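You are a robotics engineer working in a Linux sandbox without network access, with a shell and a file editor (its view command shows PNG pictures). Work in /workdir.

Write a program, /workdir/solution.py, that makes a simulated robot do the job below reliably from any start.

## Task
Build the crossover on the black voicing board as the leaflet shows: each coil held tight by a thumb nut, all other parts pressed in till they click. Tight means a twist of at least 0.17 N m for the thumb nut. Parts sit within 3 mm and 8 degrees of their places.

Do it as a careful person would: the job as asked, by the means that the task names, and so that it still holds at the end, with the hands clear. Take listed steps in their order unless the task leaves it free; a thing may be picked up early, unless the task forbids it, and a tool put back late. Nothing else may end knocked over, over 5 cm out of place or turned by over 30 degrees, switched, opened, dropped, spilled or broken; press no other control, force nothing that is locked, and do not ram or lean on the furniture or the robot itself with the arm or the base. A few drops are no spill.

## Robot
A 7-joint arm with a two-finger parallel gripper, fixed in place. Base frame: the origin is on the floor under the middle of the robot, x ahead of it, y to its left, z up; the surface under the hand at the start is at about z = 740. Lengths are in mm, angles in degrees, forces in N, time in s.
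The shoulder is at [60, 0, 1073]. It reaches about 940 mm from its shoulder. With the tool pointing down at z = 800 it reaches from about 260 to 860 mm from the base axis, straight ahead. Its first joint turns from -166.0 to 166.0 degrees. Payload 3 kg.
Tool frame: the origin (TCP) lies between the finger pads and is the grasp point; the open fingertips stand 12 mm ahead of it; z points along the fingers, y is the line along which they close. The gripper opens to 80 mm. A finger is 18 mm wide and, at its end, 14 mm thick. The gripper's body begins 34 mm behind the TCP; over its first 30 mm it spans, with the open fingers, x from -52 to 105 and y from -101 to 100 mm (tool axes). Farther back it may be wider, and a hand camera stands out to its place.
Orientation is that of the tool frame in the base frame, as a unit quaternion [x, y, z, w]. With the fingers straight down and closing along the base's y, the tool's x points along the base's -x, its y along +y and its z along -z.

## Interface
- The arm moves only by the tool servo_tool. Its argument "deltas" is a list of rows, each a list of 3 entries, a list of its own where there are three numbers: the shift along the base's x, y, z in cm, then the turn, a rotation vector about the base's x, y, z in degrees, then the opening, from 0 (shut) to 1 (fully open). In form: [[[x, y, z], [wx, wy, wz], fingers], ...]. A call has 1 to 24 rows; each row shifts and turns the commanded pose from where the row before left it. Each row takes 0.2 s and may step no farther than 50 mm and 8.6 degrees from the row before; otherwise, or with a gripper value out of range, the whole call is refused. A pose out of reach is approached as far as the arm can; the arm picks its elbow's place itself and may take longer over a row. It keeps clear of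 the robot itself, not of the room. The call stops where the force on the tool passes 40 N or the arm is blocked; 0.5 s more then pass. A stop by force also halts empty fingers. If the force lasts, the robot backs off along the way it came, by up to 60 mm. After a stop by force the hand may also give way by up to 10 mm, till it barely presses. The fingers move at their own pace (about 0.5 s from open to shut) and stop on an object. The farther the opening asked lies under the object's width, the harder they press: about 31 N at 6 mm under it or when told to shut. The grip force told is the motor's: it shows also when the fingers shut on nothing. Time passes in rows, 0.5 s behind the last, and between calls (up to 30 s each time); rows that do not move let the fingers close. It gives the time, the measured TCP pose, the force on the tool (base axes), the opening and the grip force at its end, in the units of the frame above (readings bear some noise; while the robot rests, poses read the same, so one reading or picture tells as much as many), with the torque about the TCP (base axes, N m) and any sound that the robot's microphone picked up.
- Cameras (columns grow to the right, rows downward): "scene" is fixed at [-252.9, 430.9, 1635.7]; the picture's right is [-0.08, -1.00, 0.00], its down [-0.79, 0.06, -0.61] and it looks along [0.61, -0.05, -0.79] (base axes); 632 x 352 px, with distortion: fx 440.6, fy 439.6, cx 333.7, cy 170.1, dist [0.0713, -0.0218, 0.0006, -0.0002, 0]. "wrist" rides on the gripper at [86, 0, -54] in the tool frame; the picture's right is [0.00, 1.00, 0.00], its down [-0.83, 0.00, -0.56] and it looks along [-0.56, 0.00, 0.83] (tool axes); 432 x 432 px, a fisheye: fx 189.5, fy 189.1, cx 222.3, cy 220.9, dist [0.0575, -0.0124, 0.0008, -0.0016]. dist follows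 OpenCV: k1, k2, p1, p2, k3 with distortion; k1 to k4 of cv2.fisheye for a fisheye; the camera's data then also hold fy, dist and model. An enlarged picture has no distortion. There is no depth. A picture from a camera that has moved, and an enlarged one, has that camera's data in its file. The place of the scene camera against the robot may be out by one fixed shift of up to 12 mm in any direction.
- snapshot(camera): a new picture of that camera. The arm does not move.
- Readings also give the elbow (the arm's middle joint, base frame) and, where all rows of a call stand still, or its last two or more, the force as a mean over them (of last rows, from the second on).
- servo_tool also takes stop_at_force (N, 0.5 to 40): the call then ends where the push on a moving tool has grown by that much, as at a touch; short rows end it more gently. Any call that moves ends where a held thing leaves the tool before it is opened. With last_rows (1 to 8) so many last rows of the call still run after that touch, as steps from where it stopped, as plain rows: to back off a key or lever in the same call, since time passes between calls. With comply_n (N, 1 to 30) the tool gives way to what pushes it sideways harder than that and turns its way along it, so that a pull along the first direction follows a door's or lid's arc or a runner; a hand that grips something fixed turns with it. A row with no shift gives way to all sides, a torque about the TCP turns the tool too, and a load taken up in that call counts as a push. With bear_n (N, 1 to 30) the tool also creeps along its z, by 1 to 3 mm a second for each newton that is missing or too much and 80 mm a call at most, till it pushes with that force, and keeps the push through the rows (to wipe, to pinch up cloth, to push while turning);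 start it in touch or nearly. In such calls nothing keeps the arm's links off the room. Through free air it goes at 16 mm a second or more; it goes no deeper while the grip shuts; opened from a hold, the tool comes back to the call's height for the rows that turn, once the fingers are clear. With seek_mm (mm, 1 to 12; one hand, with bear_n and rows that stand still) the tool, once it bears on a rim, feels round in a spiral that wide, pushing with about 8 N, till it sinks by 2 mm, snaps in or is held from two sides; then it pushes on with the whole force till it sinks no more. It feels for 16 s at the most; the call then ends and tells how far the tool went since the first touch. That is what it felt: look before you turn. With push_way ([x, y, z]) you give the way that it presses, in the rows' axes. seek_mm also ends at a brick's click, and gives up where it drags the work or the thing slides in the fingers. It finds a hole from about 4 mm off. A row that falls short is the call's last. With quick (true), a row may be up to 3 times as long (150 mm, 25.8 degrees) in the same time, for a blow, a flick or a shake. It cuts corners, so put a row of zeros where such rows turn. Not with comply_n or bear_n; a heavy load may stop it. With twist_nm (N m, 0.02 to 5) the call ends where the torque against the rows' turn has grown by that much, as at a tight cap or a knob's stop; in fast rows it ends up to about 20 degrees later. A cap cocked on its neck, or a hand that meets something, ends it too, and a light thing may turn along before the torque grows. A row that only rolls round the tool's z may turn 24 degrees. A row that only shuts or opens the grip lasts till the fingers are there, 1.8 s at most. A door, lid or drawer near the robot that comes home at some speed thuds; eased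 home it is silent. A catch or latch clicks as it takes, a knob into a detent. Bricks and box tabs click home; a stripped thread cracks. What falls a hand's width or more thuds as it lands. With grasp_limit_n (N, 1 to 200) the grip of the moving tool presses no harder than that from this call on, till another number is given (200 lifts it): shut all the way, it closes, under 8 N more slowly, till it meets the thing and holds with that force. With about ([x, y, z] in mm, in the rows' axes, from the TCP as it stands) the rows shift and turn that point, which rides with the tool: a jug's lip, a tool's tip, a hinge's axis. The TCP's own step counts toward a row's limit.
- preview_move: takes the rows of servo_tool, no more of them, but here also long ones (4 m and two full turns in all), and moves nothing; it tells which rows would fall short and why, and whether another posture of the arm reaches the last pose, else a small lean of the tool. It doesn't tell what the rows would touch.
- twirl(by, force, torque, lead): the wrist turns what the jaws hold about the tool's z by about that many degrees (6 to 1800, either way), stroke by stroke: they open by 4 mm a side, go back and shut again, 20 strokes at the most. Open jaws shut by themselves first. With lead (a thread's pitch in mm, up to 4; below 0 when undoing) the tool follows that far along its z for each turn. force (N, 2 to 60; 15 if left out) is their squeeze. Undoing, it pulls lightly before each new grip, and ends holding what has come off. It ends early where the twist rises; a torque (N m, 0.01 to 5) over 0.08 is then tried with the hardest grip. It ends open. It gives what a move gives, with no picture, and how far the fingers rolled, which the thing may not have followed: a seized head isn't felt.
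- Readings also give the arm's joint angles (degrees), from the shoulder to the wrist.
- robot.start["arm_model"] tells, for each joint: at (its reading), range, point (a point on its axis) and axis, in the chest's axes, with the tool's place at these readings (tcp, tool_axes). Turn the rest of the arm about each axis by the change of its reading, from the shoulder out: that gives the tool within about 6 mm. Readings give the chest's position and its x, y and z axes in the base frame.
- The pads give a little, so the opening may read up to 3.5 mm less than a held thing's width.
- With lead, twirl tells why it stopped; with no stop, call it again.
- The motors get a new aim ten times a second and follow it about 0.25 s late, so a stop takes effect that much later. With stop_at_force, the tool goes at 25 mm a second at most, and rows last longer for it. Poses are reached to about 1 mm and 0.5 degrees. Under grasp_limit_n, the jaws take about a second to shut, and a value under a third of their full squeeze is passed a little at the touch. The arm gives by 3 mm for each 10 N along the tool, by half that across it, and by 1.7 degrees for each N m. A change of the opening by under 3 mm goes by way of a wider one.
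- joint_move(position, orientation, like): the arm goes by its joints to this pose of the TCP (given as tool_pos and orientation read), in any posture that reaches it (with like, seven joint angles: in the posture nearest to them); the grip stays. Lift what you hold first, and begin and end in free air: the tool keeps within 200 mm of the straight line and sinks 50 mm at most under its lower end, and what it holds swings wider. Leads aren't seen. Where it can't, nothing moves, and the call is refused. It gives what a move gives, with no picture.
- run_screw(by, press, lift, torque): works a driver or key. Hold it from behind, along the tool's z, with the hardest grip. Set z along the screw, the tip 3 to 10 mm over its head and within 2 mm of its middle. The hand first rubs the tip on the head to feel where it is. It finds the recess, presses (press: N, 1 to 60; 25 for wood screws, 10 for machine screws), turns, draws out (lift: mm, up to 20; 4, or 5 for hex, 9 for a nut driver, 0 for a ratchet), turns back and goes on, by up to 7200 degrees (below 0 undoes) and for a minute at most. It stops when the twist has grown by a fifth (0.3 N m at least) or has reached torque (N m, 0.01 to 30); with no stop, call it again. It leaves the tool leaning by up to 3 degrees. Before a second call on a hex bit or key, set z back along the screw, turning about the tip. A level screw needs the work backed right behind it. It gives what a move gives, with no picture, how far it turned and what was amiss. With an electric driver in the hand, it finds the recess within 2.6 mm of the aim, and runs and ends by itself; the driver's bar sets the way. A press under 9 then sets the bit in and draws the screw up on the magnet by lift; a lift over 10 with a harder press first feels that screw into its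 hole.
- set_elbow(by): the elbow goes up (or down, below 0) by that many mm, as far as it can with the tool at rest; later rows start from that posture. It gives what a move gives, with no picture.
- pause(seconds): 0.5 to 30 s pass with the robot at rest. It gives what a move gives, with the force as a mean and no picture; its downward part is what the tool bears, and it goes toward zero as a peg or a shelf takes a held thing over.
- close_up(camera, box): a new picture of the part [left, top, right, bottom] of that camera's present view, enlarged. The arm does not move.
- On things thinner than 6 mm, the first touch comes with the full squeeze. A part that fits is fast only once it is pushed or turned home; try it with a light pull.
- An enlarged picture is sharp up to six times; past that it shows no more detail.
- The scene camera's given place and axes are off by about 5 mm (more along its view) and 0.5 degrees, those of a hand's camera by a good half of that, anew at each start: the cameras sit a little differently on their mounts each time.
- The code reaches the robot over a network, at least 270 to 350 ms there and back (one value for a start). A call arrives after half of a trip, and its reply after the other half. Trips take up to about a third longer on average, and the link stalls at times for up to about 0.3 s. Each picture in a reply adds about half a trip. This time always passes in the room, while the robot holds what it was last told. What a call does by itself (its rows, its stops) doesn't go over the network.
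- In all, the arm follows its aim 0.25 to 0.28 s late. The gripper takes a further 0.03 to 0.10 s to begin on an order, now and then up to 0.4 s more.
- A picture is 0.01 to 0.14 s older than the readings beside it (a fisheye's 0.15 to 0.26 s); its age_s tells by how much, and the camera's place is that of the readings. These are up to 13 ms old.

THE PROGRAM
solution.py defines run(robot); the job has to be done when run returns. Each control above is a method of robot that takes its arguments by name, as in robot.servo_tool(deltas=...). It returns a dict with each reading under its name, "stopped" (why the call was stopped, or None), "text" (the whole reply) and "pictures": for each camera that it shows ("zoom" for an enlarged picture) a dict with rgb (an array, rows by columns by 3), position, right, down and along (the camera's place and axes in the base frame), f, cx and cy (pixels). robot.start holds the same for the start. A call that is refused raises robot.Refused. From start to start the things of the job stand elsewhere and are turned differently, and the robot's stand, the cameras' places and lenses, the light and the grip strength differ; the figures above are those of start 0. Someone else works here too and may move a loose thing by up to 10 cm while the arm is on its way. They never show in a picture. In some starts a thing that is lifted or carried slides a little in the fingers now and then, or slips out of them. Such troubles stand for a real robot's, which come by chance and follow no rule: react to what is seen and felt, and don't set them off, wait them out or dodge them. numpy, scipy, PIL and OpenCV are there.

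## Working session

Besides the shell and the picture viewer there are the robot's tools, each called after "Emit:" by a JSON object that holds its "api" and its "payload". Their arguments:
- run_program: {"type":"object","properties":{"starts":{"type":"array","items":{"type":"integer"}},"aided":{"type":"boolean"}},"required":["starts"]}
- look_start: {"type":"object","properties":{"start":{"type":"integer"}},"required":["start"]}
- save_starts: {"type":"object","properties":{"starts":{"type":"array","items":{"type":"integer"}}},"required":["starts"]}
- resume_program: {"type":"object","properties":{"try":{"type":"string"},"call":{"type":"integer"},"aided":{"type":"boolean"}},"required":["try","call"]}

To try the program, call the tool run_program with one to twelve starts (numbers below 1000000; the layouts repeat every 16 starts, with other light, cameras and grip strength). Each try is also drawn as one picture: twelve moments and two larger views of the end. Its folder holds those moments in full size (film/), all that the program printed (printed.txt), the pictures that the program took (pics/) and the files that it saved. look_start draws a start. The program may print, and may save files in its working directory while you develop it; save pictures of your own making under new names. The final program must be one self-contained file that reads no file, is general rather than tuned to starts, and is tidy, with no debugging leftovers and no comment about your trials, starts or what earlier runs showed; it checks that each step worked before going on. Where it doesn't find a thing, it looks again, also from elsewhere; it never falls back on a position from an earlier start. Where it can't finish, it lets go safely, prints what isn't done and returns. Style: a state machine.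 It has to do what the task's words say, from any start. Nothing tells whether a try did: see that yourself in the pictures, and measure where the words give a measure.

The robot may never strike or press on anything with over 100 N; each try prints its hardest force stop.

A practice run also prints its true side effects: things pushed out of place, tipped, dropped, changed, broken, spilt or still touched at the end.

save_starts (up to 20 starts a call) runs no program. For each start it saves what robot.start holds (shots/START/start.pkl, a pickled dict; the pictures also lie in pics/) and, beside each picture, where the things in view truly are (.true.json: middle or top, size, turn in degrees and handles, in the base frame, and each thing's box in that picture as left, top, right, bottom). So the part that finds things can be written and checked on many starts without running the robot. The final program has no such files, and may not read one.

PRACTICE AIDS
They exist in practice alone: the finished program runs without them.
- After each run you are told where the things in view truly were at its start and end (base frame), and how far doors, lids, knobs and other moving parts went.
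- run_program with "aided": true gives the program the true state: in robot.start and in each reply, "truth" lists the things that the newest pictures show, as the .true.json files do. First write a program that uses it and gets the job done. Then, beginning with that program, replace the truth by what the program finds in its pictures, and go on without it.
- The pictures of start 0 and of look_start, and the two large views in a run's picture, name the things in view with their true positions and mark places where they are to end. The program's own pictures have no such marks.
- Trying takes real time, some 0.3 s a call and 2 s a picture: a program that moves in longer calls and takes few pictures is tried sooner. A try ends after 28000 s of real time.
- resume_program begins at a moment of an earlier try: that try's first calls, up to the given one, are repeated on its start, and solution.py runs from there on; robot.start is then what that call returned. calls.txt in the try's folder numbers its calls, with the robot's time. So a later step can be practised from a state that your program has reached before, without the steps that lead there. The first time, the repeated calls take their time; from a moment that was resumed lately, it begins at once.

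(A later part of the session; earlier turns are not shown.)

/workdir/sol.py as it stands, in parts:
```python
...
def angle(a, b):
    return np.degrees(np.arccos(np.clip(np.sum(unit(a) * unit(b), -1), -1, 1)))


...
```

View /workdir/tmp/ends_034.png

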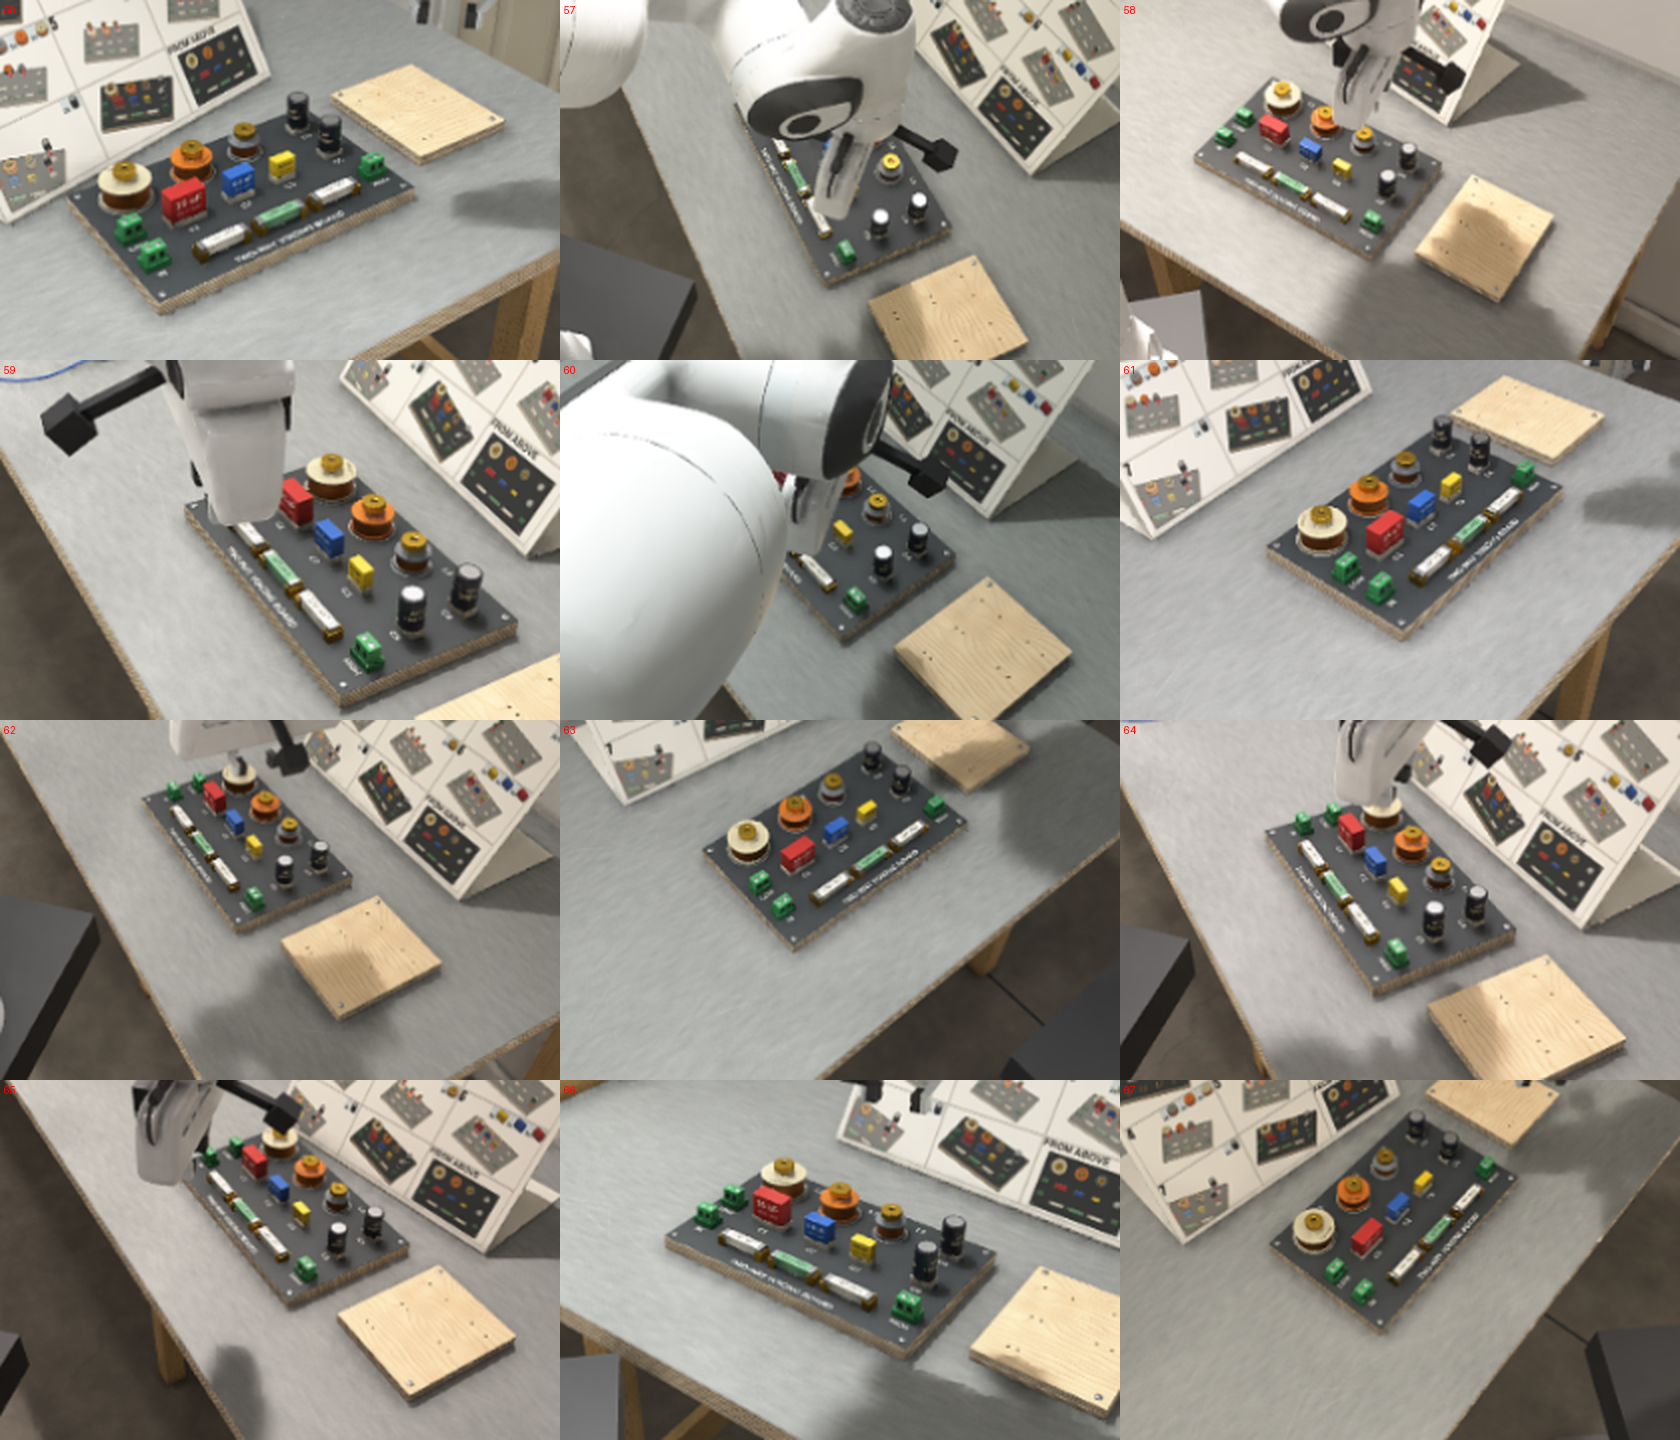

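```bash
cd /workdir && wc src/* && cat src/i_job.py | head -420
```

```text
  118   434  3525 src/a_geometry.py
  285  1849 13375 src/b_things.py
  151   986  7660 src/c_view.py
  240  1798 14123 src/d_match.py
  122   653  5937 src/e_bench.py
  178  1022  8323 src/f_arm.py
  165  1177  9221 src/g_plan.py
  101   705  5531 src/h_eyes.py
  487  2591 23424 src/i_job.py
 1847 11215 91119 total


# ---------------------------------------------------------------- the job

TABLE_HEIGHT = 740
CALIBRATION = ((-80, 0, 10, 0), (80, 0, 10, 0), (0, -80, 15, 0), (80, -80, -10, 20),    # u, yaw, pitch, roll
               (-80, 0, -15, -20), (0, 85, 20, 0), (-80, 85, -5, 20), (80, 150, 0, -15))
SURVEY = ((-350, -95), (-350, 120), (-120, 120), (-120, -95), (120, -95), (120, 120), (340, 120), (340, -95))
LEG_VIEWS = ((-50, -10), (0, -10), (0, -30), (50, -10))                                 # yaw, pitch
SETBACKS = 16           # for one place, before the job is given up
UNSEEN = 22             # how far over the board's face a part that was not noticed may reach
PRESS = 16              # N
TIGHT = 0.26            # N m
THREAD, THREAD_PITCH = 6, 1.0
TWIRLS = ((2.3, 25), (2.3, 25), (2.3, 25), (2, 40))      # turns, and the fingers' squeeze in N
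SNUG = 2.5              # the widest gap that may seem to be under a tight thumb nut


def outward(point):
    return heading(point - SHOULDER)


def upright(point, yaw):
    return pose(position=point) @ turn(Z, yaw) @ DOWN


class Job:
    """A state machine: each state is a method that does one step and returns the next state."""

    def __init__(self, robot):
        self.robot, self.arm = robot, Arm(robot)
        self.eyes, self.todo, self.bench = Eyes(self.arm), leaflet_steps(), None
        self.part = self.planner = self.way = None      # the part being dealt with, and how
        self.grip = None                                # the tool's pose in the frame of the part that it holds
        self.astray = None                              # the kind of part that is being searched for
        self.dropped = set()                            # the kinds of parts that may have tumbled anywhere
        self.dismissed = []                             # matches that turned out to be no parts
        self.surveyed = self.clearing = self.fitting = self.tight = False
        self.setbacks = self.pushes = self.gap = 0

    def run(self):
        state = self.locate_board
        while state:
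            try:
                state = state()
            except (Setback, self.robot.Refused, ValueError) as trouble:
                print(f"{state.__name__}: {trouble}")
                self.setbacks += 1
                state = self.recover if self.setbacks <= SETBACKS else self.finish

    @property
    def slot(self):
        return self.todo[0]

    @property
    def wanted(self):
        return [kind for kind in KINDS if any(slot.kind is kind for slot in self.todo)]

    @property
    def clicked(self):
        return [part for part in self.bench.parts if part.slot and part.slot.clicks]

    @property
    def holding(self):
        return self.grip is not None and self.arm.width > 4

    # ---- moving and looking

    def cloud(self):
        """Points round the hand and what it holds, in the tool's frame."""
        held = [] if self.grip is None else [place(inverse(self.grip), self.part.kind.skin)]
        return np.vstack([HAND, fingers(1, max(self.arm.opening, self.arm.width) / 2)[::2], *held])

    def path(self, start, goal):
        return route(start, goal, self.bench.relief().widened(12).flooded(UNSEEN), self.cloud())

    def above(self, tool, clearance):
        """The pose over a tool pose at which the hand is clear of everything."""
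        return raised(tool, max(self.bench.relief().widened(6).sinking(tool, self.cloud()), 0) + clearance)

    def travel(self, goal):
        stopped = self.arm.follow(self.path(self.arm.pose, goal), step=22 if self.holding else 36, still=2)
        if stopped:
            raise Setback(stopped)

    def withdraw(self):
        """Takes the hand up and back into free air."""
        _, azimuth, _, twist, _, _ = posture(self.arm.pose)
        self.travel(posed(np.array([[430, azimuth, -70, np.clip(twist, -45, 135), 0, 0]]))[0])

    def limber_up(self):
        """Sees to it that the joints have room to all sides."""
        if self.arm.drift > (15 if self.setbacks else 35):
            self.withdraw()
            self.arm.unwind()

    def look(self, *asked):
        """Views of points; each is asked for as point, radius, distance, yaw and perhaps the hand's lean."""
        views = []
        for target, radius, *viewpoint in asked:
            self.limber_up()
            for tool in self.eyes.viewpoints(self.bench, target, *viewpoint)[:30:3]:
                if self.arm.reaches(self.path(self.arm.pose, tool)):
                    self.travel(tool)
                    views.append(self.eyes.zoom(target, radius))
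                    break
        if not views:
            raise Setback("there is no way to look there")
        return views

    def note(self, views, centre, radius):
        """Puts what some views show near a point in the place of what was known there."""
        def near(points, slack=0):
            return np.linalg.norm(points[..., :2] - centre[:2], axis=-1) < radius + slack

        def credible(part):
            doubted = any(part.overlaps(other) and part.score < other.score + 0.12 for other in self.dismissed)
            return part.score > (FAINT if part.kind is self.astray else LIKELY) and not doubted

        def gone(part):
            foot = self.bench.ground(part.frame[None, :3, 3])
            plain = near(foot[0]) and any(len(open_tiles(self.bench, view, foot)) for view in views)
            return any(map(part.overlaps, seen)) or (plain and not any(map(part.overlaps, glimpsed)))

        tiles = self.bench.tiles()
        glimpsed = scan(self.bench, views, tiles[near(tiles, 35)], self.wanted, self.dropped)
        seen = [part for part in glimpsed if near(part.frame[:3, 3], 15) and credible(part)]
        self.bench.parts = seen + [part for part in self.bench.parts if part.slot or not gone(part)]

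    def dismiss(self):
        """Forgets the part in question, and distrusts what looks like it there if it was only poorly seen."""
        self.bench.parts = [part for part in self.bench.parts if part is not self.part]
        if self.part.score < 0.3:
            self.dismissed.append(self.part)

    def legs_in_sight(self, yaw):
        """Looks at the part in question from around a direction, and turns its pose to where its legs show."""
        part, centre = self.part, self.part.frame[:3, 3]
        views = self.look(*((centre, 40, 170, yaw + side, pitch) for side, pitch in LEG_VIEWS))
        sights = [Sight(view, centre, res=0.5) for view in views]
        for _ in range(2):
            part.frame = refine(sights, part.kind, part.frame, (2, 2, 2, 5, 5, 5), legs=False)
        score, turned = find_legs(views, part.kind, part.frame)
        if score > 0.22:
            part.frame = turned
        return score > 0.22

    def release(self):
        if self.arm.opening == 0:
            self.arm.grip(self.arm.width + 7.5)
        self.grip = None
        self.arm.follow([raised(self.arm.pose, 35)], step=9, still=1)

    # ---- states: getting to know the bench

    def locate_board(self):
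        cameras = ["scene"]
        if self.setbacks:
            self.arm.follow([raised(self.arm.pose, 1120 - self.arm.height)])
            lookout = np.array([380, (-50, 50, 0)[self.setbacks % 3], 1120 - SHOULDER[2], 0, 0, 0])
            self.arm.follow(list(posed(np.linspace(posture(self.arm.pose), lookout, 8))), still=2)
            cameras.append("wrist")
        views = [View(self.robot.snapshot(camera=camera)["pictures"][camera]) for camera in cameras]
        board, _ = max((find_board(view, (350, 0, TABLE_HEIGHT + BOARD[2]), (500, 800), range(0, 360, 3), 4) for view in views),
                       key=lambda found: found[1])
        self.bench = Bench(board)
        view, = self.look((board[:3, 3], 260, 420, heading(board[:3, 1]) + 80, 5))
        board, score = find_board(view, board[:3, 3], (70, 70), heading(board[:3, 0]) + span(-6, 6, 1), 2)
        if score < 0.3:
            raise Setback("the board is not where it seemed to be")
        self.bench = Bench(board)
        return self.calibrate

    def calibrate(self):
        board = self.bench.board
        views = self.look(*((place(board, (u, 25, 0)), 125, 240, heading(board[:3, 1]) + yaw, *lean)
                            for u, yaw, *lean in CALIBRATION))
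        board, mount, misfit = calibrate(views, board)
        if misfit > 0.4:
            raise Setback("the board's marks do not fit")
        self.bench, self.eyes.mount = Bench(board), mount
        return self.survey

    def survey(self):
        bench, yaw = self.bench, 50 * (self.setbacks % 3)
        views = self.look(*((point, 170, 380, outward(point) + yaw, 4) for point in place(bench.table, np.c_[SURVEY, [0] * 8])))
        if not self.surveyed:
            self.eyes.balance(views, bench)
        if bench.leaflet is None:
            foot = place(bench.table, spread(60, 180, 0, 0) + 190 * Y)
            leaflet, score = find_leaflet([view for view in views if view.shows(foot).any()] or views, bench.table)
            bench.leaflet = leaflet if score > 0.4 else None
            bench.rebuild()
        self.note(views, bench.board[:3, 3], 1000)
        self.surveyed = True
        return self.choose

    def look_around(self):
        centre = self.bench.ground(self.part.frame[:3, 3])
        self.note(self.look(*((centre, 150, 320, outward(centre) + yaw) for yaw in (-40, 40))), centre, 125)
        return self.choose

    # ---- states: taking a part

    def choose(self):
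        if self.arm.clicks < len(self.clicked):
            return self.press
        if not self.todo:
            return self.finish
        bench, kind = self.bench, self.slot.kind
        strays = [part for part in bench.loose() if bench.on_board(part) and part.certain]
        self.part = max(strays or bench.loose(kind), key=lambda part: part.score, default=None)
        if self.part is None:
            raise Setback(f"no {kind.name} is in sight")
        self.clearing = self.part.kind is not kind
        return self.inspect

    def inspect(self):
        bench, kind, centre = self.bench, self.part.kind, self.part.frame[:3, 3]
        views = self.look(*((centre, 80, 190, outward(centre) + yaw + 25 * (self.setbacks % 3)) for yaw in (-45, 45)))
        self.note(views, centre, 55)
        parts = [part for part in bench.loose(kind) if apart(part.frame, self.part.frame) < 30]
        self.part = max(parts, key=lambda part: part.score, default=self.part)
        for part in [self.part] + bench.neighbours(self.part, 25):
            if part is self.part or all(view.shows(part.frame[:3, 3], 30) for view in views):
                tumbled = part.kind in (*self.dropped, ROUND_CAPACITOR)
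                part.score, part.frame = locate(views, part.kind, part.frame, bench.ground, tumbled)
        rivals = [part for part in bench.loose() if part.score > self.part.score and part.overlaps(self.part)]
        if self.part.score < 0.2 or rivals or not bench.allows(self.part):
            self.dismiss()
            raise Setback(f"the {kind.name} is not where it seemed to be")
        bench.parts = [self.part] + [part for part in bench.parts if part.slot or not part.overlaps(self.part)]
        return self.find_legs if kind.pitch else self.find_print if kind.label and kind in self.dropped else self.plan

    def find_print(self):
        """Tells which way up a part lies that is alike on several sides but for the print on its top."""
        kind, centre = self.part.kind, self.part.frame[:3, 3]
        alike = self.part.frame @ turn(X, np.arange(0, 360, 180 if kind.body.round else 90))
        *open_sides, underside = sorted(alike, key=lambda frame: -frame[2, 2])

        def shows_print(frame):
            viewpoint = (outward(centre) + 45, 0) if frame[2, 2] > 0.9 else (heading(-frame[:3, 2]), -20)
            return printed(*self.look((centre, 42, 170, *viewpoint)), kind, frame)

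        self.part.frame = next(filter(shows_print, open_sides), underside)
        return self.plan

    def find_legs(self):
        """Tells which way a capacitor's legs point; where none show, they are under it or in the tray's holes."""
        part, located, centre = self.part, self.part.frame, self.part.frame[:3, 3]
        if abs(part.frame[2, 2]) > 0.95:
            on_table = centre[2] - part.kind.body.half[2] < self.bench.table[2, 3] + 3
            seen = (on_table or part.kind in self.dropped) and self.legs_in_sight(outward(centre))
            along = (self.bench.board if part.kind.body.round and not seen else part.frame)[:3, 0]
            legs_up = on_table or (seen and part.frame[2, 2] < 0)
            part.frame = pose(position=centre) @ turn(Z, heading(along)) @ turn(X, 180 * legs_up)
            return self.plan
        for _ in range(3):
            top = part.frame[:3, 2]
            if not self.legs_in_sight(heading(top)):
                part.frame = part.frame @ turn(X, 180)
            elif top @ part.frame[:3, 2] > 0:
                return self.plan
        part.frame = located @ turn(X, 180 * (located[2, 2] < 0))
        self.clearing |= part.kind.body.round or part.frame[2, 2] < 0.5
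        return self.plan

    def plan(self):
        part = self.part
        seats = next(slot for slot in self.todo if slot.kind is part.kind).seats(self.bench.board)
        self.planner = Planner(self.bench, part)
        self.limber_up()
        direct = () if self.clearing else self.planner.ways(part.frame, seats)
        for self.fitting, ways in ((True, direct), (False, self.planner.ways_aside(seats))):
            for self.way in islice(ways, 14):
                start, goal = part.frame @ self.way.grip, self.way.goal @ self.way.grip
                there, onward = self.path(self.arm.pose, start), self.path(raised(start, 40), raised(goal, 40))
                if not any(map(self.arm.balks_at, (start, goal))) and self.arm.reaches([*there[1::2], *onward[1::2], goal]):
                    return self.pick
        return self.make_room

    def make_room(self):
        others = self.bench.neighbours(self.part, 60)
        self.setbacks += 1
        if not others or self.setbacks > SETBACKS:
            raise Setback(f"there is no way to take the {self.part.kind.name}")
        self.part, self.clearing = others[self.setbacks // 4 % len(others)], True
        return self.inspect

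    def pick(self):
        arm, part, way = self.arm, self.part, self.way
        tool = part.frame @ way.grip
        arm.opening = opening = min(self.planner.opening(tool, way.width), WIDEST)
        over = self.above(tool, 10)
        self.travel(over)
        arm.settle(over)
        if self.setbacks < 3 and not still_there(self.eyes.zoom(part.frame[:3, 3], 42), part):
            raise Setback(f"the {part.kind.name} has been moved")
        lowest = raised(tool, max(self.planner.relief.sinking(tool, fingers(way.width, 2.5)) + 2.8, 0))
        if arm.feel(lowest[2, 3] - arm.height, 6):
            raise Setback("the fingers met something")
        arm.settle(lowest)
        off = inverse(arm.pose) @ tool
        arm.grip(0)
        if not (way.width if self.fitting else 2 * part.kind.body.half.min()) - 3.5 < arm.width < way.width + 2:
            self.dismiss()
            raise Setback(f"the fingers closed to {arm.width} mm on the {part.kind.name}")
        if arm.feel(12, 15):
            arm.grip(opening)
            self.dismiss()
            raise Setback(f"the {part.kind.name} does not come up freely")
        self.grip = way.grip @ inverse(nudged(np.eye(4), np.r_[off[:3, 3] * (1, 0, 1), rotvec(off) * Y]))
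        self.bench.parts.remove(part)
        self.pushes = 0
        return self.carry if self.fitting else self.set_down

    # ---- states: fitting it

    def carry(self):
        arm, kind = self.arm, self.part.kind
        self.travel(self.above(self.way.goal @ self.grip, 16))
        if not self.holding:
            raise Setback(f"the {kind.name} has slipped out")
        expected = arm.pose @ inverse(self.grip)
        score, frame = in_hand(self.eyes.zoom(expected[:3, 3], 42), kind, expected)
        grip = inverse(frame) @ arm.pose if score > 0.2 else self.grip
        tool, kept = self.way.goal @ grip, apart(grip, self.grip) < 2 and turned_by(grip, self.grip) < 3
        fits = kept or (np.isfinite(effort(tool[None])[0]) and self.planner.opening(raised(tool, 2), self.way.width))
        if abs(arm.width - self.way.width) > 4 or not fits:
            raise Setback(f"the {kind.name} has slid in the fingers and needs a new grip")
        self.grip = grip
        return self.insert

    def insert(self):
        arm, slot = self.arm, self.slot
        tool, clicks = self.way.goal @ self.grip, arm.clicks

        def height():
            return arm.height - tool[2, 3]

        def home():
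            return arm.clicks > clicks if slot.clicks else height() < 3 + THREAD * (slot.kind is NUT)

        arm.settle(raised(tool, height()))
        if not arm.feel(slot.entry + 4 - height(), 4):
            arm.settle(raised(tool, height()))
            arm.feel(-height() - 1, 4, step=2)
        if slot.clicks and home():
            arm.bear(8)
        for force, seek in ((8, 4), (8, 4), (PRESS, 0)):
            strayed = apart(arm.pose, raised(tool, height())) > 5.5 + 2 * self.pushes
            if self.holding and not home() and not strayed:
                arm.bear(force, **({"seek_mm": seek + 2 * self.pushes} if seek else {}))
        if not self.holding:
            raise Setback(f"the {slot.kind.name} has slipped out")
        if not home():
            self.pushes += 1
            if self.pushes > 2:
                raise Setback(f"the {slot.kind.name} does not go in")
            arm.follow([raised(arm.pose, slot.entry + 4)], step=4)
            return self.carry
        self.part.frame, self.part.slot, self.tight = self.way.goal, slot, False
        self.bench.parts.append(self.part)
        self.release()
        return self.check

    def check(self):
        """Looks whether a part that gives no click sits on its seat."""
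        if self.slot.clicks:
            return self.advance
        kind, seat = self.part.kind, self.part.frame
        highest = THREAD + 3 if kind is NUT else 3.5
        score, self.gap = height_over([self.eyes.zoom(seat[:3, 3], 42)], kind, seat)
        if score < LIKELY or self.gap > (SNUG if self.tight else highest):
            over = seat[:3, 3] + Z * (kind.body.half[2] + 4)
            views = self.look(*((over, 50, 190, outward(over) + yaw) for yaw in (-45, 45)))
            score, self.gap = height_over(views, kind, seat)
        if score < LIKELY - 0.05 or self.gap > highest:
            self.bench.parts.remove(self.part)
            self.part.slot, self.astray = None, kind
            raise Setback(f"the {kind.name} is not on its seat")
        return self.tighten if kind is NUT and (self.gap > SNUG or not self.tight) else self.advance

    def tighten(self):
        """Turns the thumb nut till it is felt to be tight; if it is not, or is so too early, backs it off for a new try."""
        arm, stud = self.arm, self.slot.seat(self.bench.board)[:3, 3] + 8 * Z
        arm.opening, height = 36, np.clip(self.gap - 1, 1, THREAD)
        over = upright(stud + 26 * Z, outward(stud) + 45)
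        self.limber_up()
        self.travel(over)
        arm.settle(over)
        if arm.feel(stud[2] + height - arm.height, 6):
            raise Setback("the fingers met something")
        bound, self.tight = self.tight, False
        for turns, squeeze in () if bound else TWIRLS:
            arm.settle(upright(stud + height * Z, heading(arm.pose[:3, 1]) - 90))
            stopped = arm.twirl(by=round(360 * turns), force=squeeze, torque=TIGHT, lead=THREAD_PITCH)
            height = max(height - turns * THREAD_PITCH, 1)
            if stopped:
                self.tight = "torque asked for" in stopped
                break
        if not self.tight:
            arm.twirl(by=-200, force=50, lead=-THREAD_PITCH)
            raise Setback("the thumb nut is not tight on the coil yet")
        self.release()
        return self.check

    def press(self):
        """Presses on the fitted parts with the fingertips, the latest first, till the one that came loose clicks again."""
        arm = self.arm
        for part in reversed(self.clicked):
            if arm.clicks < len(self.clicked):
                top = part.frame[:3, 3] + Z * (part.kind.body.half[2] + PAD[2])
                over = upright(top + 12 * Z, outward(top) + 45)
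                arm.opening = 0
                self.limber_up()
                self.travel(over)
                arm.settle(over)
                if not arm.feel(-18, 4):
                    self.bench.parts.remove(part)
```

```bash
cd /workdir && sed -n 420,487p src/i_job.py; sed -n 95,285p src/b_things.py
```

```text
                    self.bench.parts.remove(part)
                    self.todo.insert(0, part.slot)
                    self.astray = part.kind
                    raise Setback(f"the {part.kind.name} is not to be felt at {part.slot.name}")
                arm.bear(PRESS)
                arm.follow([over], step=6)
        arm.clicks = len(self.clicked)
        return self.choose

    def advance(self):
        print(f"{self.slot.name}: the {self.slot.kind.name} is in place")
        self.todo.pop(0)
        self.bench.parts = [part for part in self.bench.parts if part.slot or (part.kind in self.wanted and part.certain)]
        self.part, self.astray, self.dismissed, self.setbacks = None, None, [], 0
        return self.choose

    def set_down(self):
        arm, part, tool = self.arm, self.part, self.way.goal @ self.way.grip
        over = self.above(tool, 16)
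        self.travel(over)
        if not self.holding:
            raise Setback(f"the {part.kind.name} has slipped out")
        arm.settle(over)
        if not arm.feel(tool[2, 3] - arm.height + 5, 3):
            arm.feel(tool[2, 3] - arm.height + max(self.bench.relief().sinking(tool, HAND) + 1, -6), 3, step=1.5)
        if part.kind.pitch and self.way.goal[2, 2] > 0.95 and arm.height > tool[2, 3] + 3:
            arm.bear(6, seek_mm=4)
        part.frame = self.way.goal
        self.bench.parts.append(part)
        self.release()
        self.setbacks += 1
        if self.setbacks > SETBACKS:
            raise Setback(f"the {part.kind.name} will not lie so that it can be fitted")
        return self.choose

    # ---- states: trouble, and the end

    def recover(self):
        """Frees the hand, then goes to see what the trouble has left."""
        arm, part, lost = self.arm, self.part, self.grip is not None
        if not self.surveyed:
            return self.locate_board
        if lost or self.setbacks > 2:
            self.astray = part.kind if part else self.todo[0].kind if self.todo else None
        self.dropped |= {self.astray} - {None}
        if self.holding:
            arm.feel(15, 15)
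            self.way.goal = part.frame
            return self.set_down
        self.release()
        if part and part.slot:
            return self.check
        return self.survey if lost or not part else self.look_around

    def finish(self):
        arm = self.arm
        with suppress(Setback, self.robot.Refused):
            if self.holding:
                arm.feel(TABLE_HEIGHT - arm.height, 3)
                self.release()
            if self.surveyed:
                self.withdraw()
        for slot in self.todo:
            print(f"not done: the {slot.kind.name} at {slot.name}")


def run(robot):
    Job(robot).run()
class Paint:
    """Log ratios of red and of blue to green, against the table's, and whether it stands out dark or pale or may glint."""
    red: float
    blue: float
    dark: bool = False
    pale: bool = False
    shiny: bool = False


COPPER, BRASS, BLACK = Paint(0.6, -0.42), Paint(0.2, -0.9, shiny=True), Paint(0.01, 0.02, dark=True)
LEG = 7


@dataclass(eq=False)
class Label:
    """Points on a part's top among which its value is printed, and the share of them that the ink covers."""
    points: np.ndarray
    ink: float


@dataclass(eq=False)
class Kind:
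    """What one sort of part looks like. Its frame lies in the middle of the body, z up as it sits on the board."""
    name: str
    body: Solid
    solids: list
    paints: dict
    marks: list
    rests: tuple = (Z,)     # the directions that may point up when it lies still
    pitch: float = 0        # between its two legs, if it has any
    hold: Solid = None      # what the fingers meet, if not the whole body
    label: Label = None     # if nothing else tells its top

    def __post_init__(self):
        self.step = np.clip(self.body.half.sum() / 16, 2, 8)
        self.legs = [Solid((2, LEG), (side * self.pitch / 2, 0, -self.body.half[2] - LEG / 2))
                     for side in (-1, 1) if self.pitch]
        self.edges = np.vstack([edge for solid in self.solids for edge in solid.edges(self.step)] + self.marks)
        self.hull = self.body.skin(2 * self.step)
        self.skin = np.vstack([self.hull] + [leg.skin(4) for leg in self.legs])
        self.spins = self.body.round and not self.pitch

    def outline(self, eye, legs):
        """Points and pieces of the edges, for eyes given in the part's frame."""
        edges = [np.broadcast_to(self.edges, (len(eye),) + self.edges.shape)]
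        for solid in self.solids + self.legs * legs:
            if solid.round and solid.half[2] > 1.5:
                points = solid.flanks(eye, self.step)
                edges.append(np.concatenate([points, 0 * points + 4 * solid.half * Z / points.shape[1]], -1))
        edges = np.concatenate(edges, 1)
        return edges[..., :3], edges[..., 3:]

    def hides(self, points, eye):
        return np.any([solid.hides(points, eye) for solid in self.solids], 0)


def coil(name, diameter, height, paint):
    ends = (-height / 2, height / 2)
    flanges = [Solid((diameter, 2), Z * (z - np.sign(z))) for z in ends]
    winding = Solid((diameter - 5.6, height - 4))
    label = Label(np.vstack([circle(120) * diameter * share + Z * ends[1] for share in np.linspace(0.3, 0.42, 7)]), 0.055)
    return Kind(name, Solid((diameter, height)), flanges + [winding],
                {paint: lids((0.2 * diameter, 0.4 * diameter), ends), COPPER: belt(winding.half[0], (-height / 5, 0))},
                [ring(Z * z, 3.5, 1) for z in ends], (Z, X), label=label)


def resistor(name, paint):
    seams = [loop([(x, -5.8, -5.8), (x, 5.8, -5.8), (x, 5.8, 5.8), (x, -5.8, 5.8)], 2.5) for x in (-22, 22)]
    return Kind(name, Solid((56, 12, 12)), [Solid((55.4, 11.6, 11.6))], {paint: faces(Solid((44, 12, 12)), 4)}, seams,
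                label=Label(grid(span(-17, 17, 0.5), span(-3, 3, 0.5), [5.8]), 0.55))


def terminal():
    screws = [ring((x, 0, 12), 3.5, 1.5) for x in (-5.2, 5.2)]
    mouths = [loop([(x - 3, y, 0), (x + 3, y, 0), (x + 3, y, 7), (x - 3, y, 7)], 2) for x in (-5.1, 5.1) for y in (-7, 7)]
    body = Solid((22, 14, 24))
    plastic = faces(body, 2.5)
    x, y, z = plastic[:, :3].T
    bare = ~((abs(abs(x) - 5.1) < 4) & np.where(z > 11, abs(y) < 4, abs(z - 3.5) < 4))
    return Kind("terminal block", body, [Solid((21.5, 13.5, 23.5))], {Paint(-0.6, -0.38): plastic[bare][::2]},
                screws + mouths, (Z, Y, X, -Z))


def thumb_nut():
    knurl, collar = Solid((24.3, 8.6), Z * 2.4), Solid((12.4, 5), -Z * 4.5)
    return Kind("thumb nut", Solid((25, 14)), [knurl, collar],
                {BRASS: np.vstack([lids((4, 10), (7, -2)), belt(12.2, (0, 2, 4))])},
                [ring(Z * 7, 4.3, 1.5), ring(Z * -7, 3.2, 1.5)], (Z, -Z, X), hold=knurl)


def box_capacitor(name, size, pitch, paint):
    body = Solid(size)
    return Kind(name, body, [Solid(np.subtract(size, 0.6))], {paint: faces(body, 5)}, [], (Z, Y, X, -Z), pitch)


def round_capacitor():
    sleeve = np.vstack([belt(12.5, (-16, -10, 0, 10, 16)), lids((11,), (19,)), lids((4, 9), (-19,))])
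    return Kind("round capacitor", Solid((25, 38)), [Solid((24.8, 37.2))], {BLACK: sleeve},
                [ring(Z * 19, 9.9, 2)], (Z, Y, -Z), 10)


def leaflet():
    sheet = Solid((423, 307, 1), (0, 153.5, -0.5))
    panels = ([(79, 12, 0), (191, 12, 0), (191, 81, 0), (79, 81, 0)], [(-61, 39, 0), (43, 9, 0), (62, 62, 0), (-38, 91, 0)])
    return Kind("leaflet", sheet, [sheet], {Paint(0.02, -0.04): faces(sheet, 30)}, [loop(p, 6) for p in panels])


# ---------------------------------------------------------------- the bench and the leaflet's steps

BOARD = (320, 200, 18)
RINGS = ((-108, 60, 29.6), (-25, 60, 24.6), (45, 60, 19.6))                     # u, v, radius
SOCKETS = ((-75, -6, 44, 22, 30), (-8, -6, 34, 18, 22.5), (50, -6, 28, 15, 15),  # u, v, length, width, pitch
           (122, 62, 24, 18, 10), (122, 2, 24, 18, 10))
FRAMES = {"LOW": (-136, -2), "IN": (-136, -50), "HIGH": (136, -56)}
CLIPS = ((-68, -68), (2, -68), (72, -68))
SOCKET_TOP, FRAME_TOP, CLIP_TOP, STUD_OVER_COIL = 8, 9, 13, 12.5
TRAY = Solid((140, 170, 15), (274, 25, -10.5))
TABLE = ((-490, -240), (465, 330))                                               # the working area's corners
TEST_GEAR = Solid((260, 700, 95), (-635, 100, 29.5))

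WHITE_RESISTOR = resistor("white resistor", Paint(0.01, -0.01, pale=True))
GREEN_RESISTOR = resistor("green resistor", Paint(-0.27, -0.2))
TERMINAL, NUT, ROUND_CAPACITOR = terminal(), thumb_nut(), round_capacitor()
COILS = (coil("cream coil", 56, 26, Paint(0.04, -0.13)), coil("orange coil", 46, 22, Paint(0.42, -0.5)),
         coil("grey coil", 36, 19, Paint(-0.01, 0.02)))
BOX_CAPACITORS = (box_capacitor("red capacitor", (42, 20, 32), 30, Paint(0.8, -0.04)),
                  box_capacitor("blue capacitor", (32, 16, 26), 22.5, Paint(-0.32, 0.48)),
                  box_capacitor("yellow capacitor", (26, 13, 21), 15, Paint(0.1, -0.95)))
KINDS = (WHITE_RESISTOR, GREEN_RESISTOR, TERMINAL, NUT, ROUND_CAPACITOR, *COILS, *BOX_CAPACITORS)
LEAFLET, LEAFLET_LEAN = leaflet(), 30


@dataclass(eq=False)
class Slot:
    """A part's place on the board; entry is how far above its seat the part first meets its holder."""
    name: str
    kind: Kind
    u: float
    v: float
    floor: float
    entry: float

    @property
    def clicks(self):
        return self.kind not in (NUT, *COILS)

    def seat(self, board):
        return board @ shift(self.u, self.v, self.floor + self.kind.body.half[2])

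    def seats(self, board):
        """The seat in all turns that are alike."""
        return self.seat(board) @ turn(Z, np.arange(0, 360, 30 if self.kind.spins else 180))


def leaflet_steps():
    """All places, in the order of the leaflet's steps."""
    resistors = (WHITE_RESISTOR, GREEN_RESISTOR, WHITE_RESISTOR)
    studs = [(f"L{i + 1}", kind, u, v, 2 * kind.body.half[2]) for i, (kind, (u, v, _)) in enumerate(zip(COILS, RINGS))]
    capacitors = BOX_CAPACITORS + (ROUND_CAPACITOR,) * 2
    return ([Slot(f"R{i + 1}", kind, *at, 4, CLIP_TOP - 4) for i, (kind, at) in enumerate(zip(resistors, CLIPS))]
            + [Slot(name, TERMINAL, *at, 0, FRAME_TOP) for name, at in FRAMES.items()]
            + [Slot(name, kind, u, v, 0, height + STUD_OVER_COIL) for name, kind, u, v, height in studs]
            + [Slot(name, NUT, u, v, height, STUD_OVER_COIL) for name, _, u, v, height in studs]
            + [Slot(f"C{i + 1}", kind, *at[:2], SOCKET_TOP, LEG) for i, (kind, at) in enumerate(zip(capacitors, SOCKETS))])


def fixtures():
    """All that is fixed to the bench, in the board's frame."""
    def block(u, v, *size):
        return Solid(size, (u, v, size[-1] / 2))

    return ([Solid(BOARD, -Z * BOARD[2] / 2), TRAY, TEST_GEAR]
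            + [block(u, v, length, width, SOCKET_TOP) for u, v, length, width, _ in SOCKETS]
            + [block(u, v, 28, 20, FRAME_TOP) for u, v in FRAMES.values()]
            + [block(u + side * 26, v, 10, 20, CLIP_TOP) for u, v in CLIPS for side in (-1, 1)]
            + [block(u, v, 6, 2 * kind.body.half[2] + STUD_OVER_COIL) for kind, (u, v, _) in zip(COILS, RINGS)])


CAMERA = pose(np.array([[0, 1, 0], [-0.8269, 0, -0.5623], [-0.5623, 0, 0.8269]]).T, (86, 0, -54))
PAD = (9, -10, 12)              # a finger pad's half width, and where it begins and ends along the tool's z
PALM = -34


def finger_solids(opening):
    return [Solid((width, thickness, high - low), (0, side * (opening + thickness) / 2, (low + high) / 2))
            for side in (-1, 1) for width, thickness, low, high in ((18, 14, -6, 12), (20, 19, -16, -6), (22, 24, PALM, -16))]


HAND_BODY = (Solid((48, 202, 40), (0, 0, -54)), Solid((66, 214, 46), (0, 0, -92)), Solid((34, 42, 42), (-36, 0, -65)))
CAMERA_BODY = np.vstack([place(CAMERA, Solid((32, 30, 30), -Z * 19).skin(6)), Solid((70, 18, 30), (60, 0, -88)).skin(9)])
WRIST = np.vstack([Solid((184, 55), -Z * 137).skin(25), Solid((124, 140), -Z * 230).skin(25)])
```

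```bash
cd /workdir && cat src/f_arm.py; grep -n twirl runs/034_start62/calls.txt | head -6; grep -n -E "close_up|snapshot" runs/034_start62/calls.txt | sed -n 60,90p | tr '\n' ';'
```

```text
# ---------------------------------------------------------------- the arm

SHOULDER = np.array([60, 0, 1073])
DOWN = turn(Y, 180)
WIDEST = 80
HAND = np.vstack([solid.skin(12) for solid in HAND_BODY] + [CAMERA_BODY, WRIST])


class Setback(Exception):
    """A step did not come out as it should have."""


def fingers(width, play):
    """Points round all that the fingers sweep as they close on a width from so much play on each side."""
    return np.vstack([Solid(2 * s.half + Y * (play - 1), s.centre).skin(4.5) for s in finger_solids(width + play + 1)])


def posture(tool):
    """Tool poses as radius, azimuth and height from the shoulder, then twist and lean against that azimuth."""
    x, y, z = np.moveaxis(tool[..., :3, 3] - SHOULDER, -1, 0)
    azimuth = np.degrees(np.arctan2(y, x))
    local = (turn(Z, -azimuth) @ tool)[..., :3, :3]
    lean = unit(np.cross(-Z, local[..., 2])) * angle(-Z, local[..., 2])[..., None]
    twist = wrap(heading((rotation(-lean) @ local)[..., 1]) - 90, -135)
    return np.stack([np.hypot(x, y), azimuth, z, twist, lean[..., 0], lean[..., 1]], -1)


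def posed(postures):
    local = pose(rotation(postures[:, [4, 5, 5]] * (1, 1, 0)), postures[:, [0, 0, 2]] * (1, 0, 1))
    return shift(*SHOULDER) @ turn(Z, postures[:, 1]) @ local @ turn(Z, postures[:, 3]) @ DOWN


def strain(tool):
    """How near the arm is to a limit at tool poses, with its elbow up: 0 at ease, over 1 out of reach."""
    x, z = tool[..., :3, 0], tool[..., :3, 2]
    flange = tool[..., :3, 3] - 207 * z - SHOULDER
    forearm = out = unit(flange * (1, 1, 0))
    for _ in range(2):
        side = unit(forearm + 0.6 * out - dot(forearm + 0.6 * out, z) * z)
        wrist = flange - 88 * side
        reach = np.linalg.norm(wrist, axis=-1, keepdims=True)
        dip = np.arccos(np.clip((47624 + reach ** 2) / (785.6 * reach), -1, 1)) + 0.21 - np.arcsin(wrist[..., 2:] / reach)
        forearm = out * np.cos(dip) - Z * np.sin(dip)
    bend = np.degrees(np.arctan2(dot(forearm, side), dot(forearm, z)))
    twist = wrap(np.degrees(np.arctan2(dot(np.cross(x, side), -z), dot(-x, side))), -135)
    roll = angle(side, out - dot(out, z) * z)[..., None]
    limits = ((reach - 648) / 60, (282 - reach) / 60, (4 - bend) / 30, (roll - 60) / 45, (twist - 150) / 50, (-60 - twist) / 50)
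    return reduce(np.maximum, limits, 0)[..., 0]


def route(start, goal, relief, cloud, headroom=16):
    """Poses that lead up from a start, round the robot's base over all that is in the way, and down to a goal."""
    ends, shares, options = posture(np.array([start, goal])), np.linspace(0, 1, 33), []
    for inward in (0, 70, 140, 220, -60):
        path = ends[0] + np.outer(shares, ends[1] - ends[0])
        path[:, 0] -= inward * np.sin(np.pi * shares)
        height = np.max(path[:, 2] + relief.sinking(posed(path), cloud)) + headroom
        path[:, 2] = np.linspace(*np.maximum(ends[:, 2], height), len(path))
        poses = posed(path[::4])
        options.append((path[:, 2].mean() + 0.15 * abs(inward) + 100 * np.maximum(strain(poses) - 0.8, 0).sum(), poses))
    poses = min(options, key=lambda option: option[0])[1]
    return [poses[0], *poses, poses[-1], goal]


def between(start, goal, step):
    """Evenly spaced poses after a start, up to a goal; a row of the arm each."""
    change = np.r_[goal[:3, 3] - start[:3, 3], rotvec(goal @ inverse(start))]
    count = int(max(apart(start, goal) / step, turned_by(start, goal) / 7.5)) + 1
    return list(nudged(start, np.outer(np.arange(1, count + 1) / count, change)))


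class Arm:
    """The robot's controls; every move starts from the measured pose."""

    def __init__(self, robot):
        self.robot, self.reading, self.opening = robot, robot.start, WIDEST
        self.clicks = 0         # parts heard to click in, less those heard to come loose
        self.balked = []        # poses that the arm did not get to

    @property
    def pose(self):
        return pose(Rotation.from_quat(self.reading["orientation"]).as_matrix(), self.reading["tool_pos"])

    @property
    def height(self):
        return self.reading["tool_pos"][2]

    @property
    def width(self):
        return self.reading["gripper_width"]

    @property
    def drift(self):
        """How far the upper arm has rolled, as it does bit by bit while the tool is steered."""
        return abs(self.reading["joint angles"][2])

    def ask(self, control, **arguments):
        reply = getattr(self.robot, control)(**arguments)
        heard = str(reply.get("heard"))
        self.clicks += heard.count("snap") - heard.count("pop")
        return reply

    def call(self, control, **arguments):
        """Returns why the call was stopped, if it was."""
        self.reading = self.ask(control, **arguments)
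        return self.reading["stopped"]

    def rows(self, poses):
        return [[((b[:3, 3] - a[:3, 3]) / 10).tolist(), rotvec(b @ inverse(a)).tolist(), self.opening / WIDEST]
                for a, b in zip([self.pose, *poses], poses)]

    def follow(self, corners, step=36, still=0, **options):
        """Goes straight from corner to corner; returns why it stopped early, if it did."""
        poses = [p for a, b in zip([self.pose, *corners], corners) for p in between(a, b, step)]
        rows = self.rows(poses + poses[-1:] * still)
        for first in range(0, len(rows), 24):
            if self.call("servo_tool", deltas=rows[first:first + 24], **options):
                return self.reading["stopped"]
            if "out of reach" in self.reading["text"] and apart(self.pose, poses[min(first + 23, len(poses) - 1)]) > 25:
                self.balk(corners[-1])
        return None

    def balk(self, goal):
        self.balked.append(goal)
        raise Setback("the hand did not get to its place")

    def balks_at(self, tool):
        return any(apart(tool, goal) < 100 and turned_by(tool, goal) < 20 for goal in self.balked)

    def reaches(self, corners):
        """Whether the arm could pass through these poses."""
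        try:
            return "would fall short" not in self.ask("preview_move", deltas=self.rows(corners))
        except self.robot.Refused:
            return False

    def unwind(self):
        """Takes the drift out of the joints, in free air and with the tool pointing down."""
        _, azimuth, _, twist, _, _ = posture(self.pose)
        _, shoulder, roll, elbow, _, wrist, _ = self.reading["joint angles"]
        like = [azimuth, shoulder * np.cos(np.radians(roll)), 0, elbow, 0, wrist, -twist]
        with suppress(self.robot.Refused):
            self.call("joint_move", position=self.reading["tool_pos"], orientation=self.reading["orientation"],
                      like=np.round(like, 1).tolist())

    def settle(self, goal):
        """Takes up what a move has left to go, as far as the arm's steps of 1 mm and half a degree allow."""
        for _ in range(4):
            error = np.r_[goal[:3, 3] - self.pose[:3, 3], rotvec(goal @ inverse(self.pose))]
            error[abs(error) < 0.6] = 0
            if not error.any():
                return
            if self.follow([nudged(self.pose, error)], step=4, still=1, stop_at_force=8):
                raise Setback("the hand met something")
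        if apart(self.pose, goal) > 2.5 or turned_by(self.pose, goal) > 2.5:
            self.balk(goal)

    def feel(self, rise, force, step=4):
        """Moves straight up or down until it meets a force; returns whether it did."""
        return bool(self.follow([raised(self.pose, rise)], step, stop_at_force=force))

    def grip(self, opening):
        self.opening = min(opening, WIDEST)
        self.call("servo_tool", deltas=self.rows([self.pose]))

    def twirl(self, **arguments):
        """Turns what stands between the fingers, then rolls the open hand away from the end of its range."""
        opening, before = self.opening, self.reading["joint angles"][6]
        stopped = self.call("twirl", **arguments)
        self.grip(opening)
        self.follow([self.pose @ turn(Z, np.clip(before - self.reading["joint angles"][6], -45, 45))], still=1)
        return stopped

    def bear(self, force, **options):
        """Presses straight down with a force."""
        return self.call("servo_tool", deltas=self.rows([self.pose] * 8), bear_n=force, push_way=[0, 0, -1], **options)
299:299 672.0 s twirl
303:303 729.7 s twirl
307:307 794.1 s twirl
334:334 896.9 s twirl
340:340 956.5 s twirl
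344:344 1036.0 s twirl
278:278 582.2 s close_up;284:284 595.0 s close_up;293:293 608.5 s close_up;311:311 799.5 s close_up;314:314 804.5 s close_up;317:317 811.1 s close_up;321:321 818.0 s close_up;326:326 829.6 s close_up;331:331 837.7 s close_up;352:352 1059.3 s close_up;355:355 1065.8 s close_up;358:358 1072.3 s close_up;362:362 1079.0 s close_up;368:368 1091.8 s close_up;373:373 1099.8 s close_up;392:392 1309.1 s close_up;395:395 1314.1 s close_up;398:398 1320.6 s close_up;401:401 1326.5 s close_up;407:407 1340.7 s close_up;415:415 1359.2 s close_up;418:418 1365.7 s close_up;424:424 1376.8 s close_up;433:433 1394.1 s close_up;445:445 1418.8 s close_up;448:448 1425.4 s close_up;451:451 1431.0 s close_up;458:458 1445.1 s close_up;466:466 1463.0 s close_up;469:469 1469.5 s close_up;472:472 1476.6 s close_up;
```

```bash
cd /workdir && cat > tmp/meas034.py <<'E'
import numpy as np
# cream, orange, grey, white, green, white, T, T, T, N, N, N, red, blue, yellow, round
D={56:"362 607 421 549 470 499 399 389 349 439 300 488 453 352 264 549 298 583 362 607 421 548 470 499 338 537 386 489 427 449 526 446",
57:"256 571 314 513 365 463 194 453 243 403 293 353 346 317 158 513 192 547 256 571 315 513 364 463 233 501 280 454 321 413 378 368",
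58:"465 -292 407 -350 357 -399 248 -328 297 -279 347 -229 211 -382 441 -228 407 -194 465 -291 357 -400 407 -350 395 -268 347 -316 307 -356 304 -455",
59:"362 677 420 619 471 570 399 460 349 509 300 559 453 423 264 619 298 653 421 619 362 677 470 569 338 608 386 560 427 519 483 473",
60:"291 606 349 548 399 499 328 389 278 439 229 488 194 549 382 352 228 583 350 548 400 499 291 607 268 537 316 489 356 448 412 403",
61:"571 -397 513 -456 463 -506 353 -434 403 -385 452 -335 513 -300 317 -488 547 -334 571 -398 463 -506 513 -456 501 -374 454 -421 413 -463 368 -520",
62:"291 536 350 478 399 428 229 417 279 367 328 318 382 281 228 512 194 478 400 428 350 477 268 466 315 419 357 377 456 375 413 332",
63:"585 273 584 190 585 121 457 93 457 164 457 233 469 29 523 301 475 301 585 190 585 273 585 120 519 240 519 173 519 115 527 43",
64:"326 500 385 441 434 393 363 283 314 332 265 382 263 477 417 246 229 443 385 442 435 392 327 501 304 431 351 383 392 342 491 339",
65:"398 642 456 584 505 534 434 424 385 474 335 523 300 584 488 387 334 618 397 642 506 534 456 583 374 572 421 525 462 484 561 481",
66:"362 465 420 407 471 358 300 347 349 297 399 247 453 211 264 407 298 441 362 465 421 407 470 357 339 395 386 348 427 307 484 262",
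67:"326 572 386 513 435 463 364 353 314 403 265 452 417 317 229 513 263 547 385 513 435 463 327 571 303 502 351 454 391 413 491 411"}
P=np.array([(-108,60),(-25,60),(45,60),(-68,-68),(2,-68),(72,-68),(-136,-2),(-136,-50),(136,-56),(-75,-6),(-8,-6),(50,-6),(122,62),(122,2)],float)
P=P[:,0]+1j*P[:,1]
for s,t in D.items():
    a=np.array(t.split(),float).reshape(-1,2); q=a[:,0]+1j*a[:,1]
    r=(q[2]-q[0]); r/=abs(r); o=q[0]-r*P[0]
    for _ in range(3):
        m=P[np.argmin(abs(((q-o)/r)[:,None]-P),1)]
        r=np.sum((q-q.mean())*np.conj(m-m.mean())); r/=abs(r); o=q.mean()-r*m.mean()
    print(s,'board yaw %.1f'%np.degrees(np.angle(r)),'worst offset %.1f mm'%abs(q-o-r*m).max())
E
python3 tmp/meas034.py
python3 - <<'E'
import glob,json,numpy as np
from PIL import Image
fs=sorted(glob.glob('/workdir/runs/034_start62/pics/*_zoom.json'))
calls=[l.split() for l in open('/workdir/runs/034_start62/calls.txt') if 'close_up' in l]
print(len(fs),len(calls))
idx={int(c[0]):f for c,f in zip(calls,fs)}
ims=[Image.open(idx[k].replace('.json','.png')).convert('RGB').resize((420,420)) for k in (293,311,352)]
film=Image.open('/workdir/runs/034_start62/film.png').convert('RGB').crop((0,600,1280,1000))
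W=Image.new('RGB',(1280,820))
for i,im in enumerate(ims): W.paste(im,(425*i,0))
W.paste(film,(0,420)); W.save('/workdir/tmp/nut62.png')
E
```

```text
56 board yaw -44.9 worst offset 0.8 mm
57 board yaw -45.0 worst offset 0.8 mm
58 board yaw -135.0 worst offset 1.0 mm
59 board yaw -44.9 worst offset 1.1 mm
60 board yaw -45.0 worst offset 0.9 mm
61 board yaw -134.9 worst offset 0.7 mm
62 board yaw -45.0 worst offset 0.7 mm
63 board yaw -90.0 worst offset 0.9 mm
64 board yaw -45.1 worst offset 1.1 mm
65 board yaw -45.0 worst offset 0.7 mm
66 board yaw -44.9 worst offset 1.0 mm
67 board yaw -44.9 worst offset 0.9 mm
102 102
```

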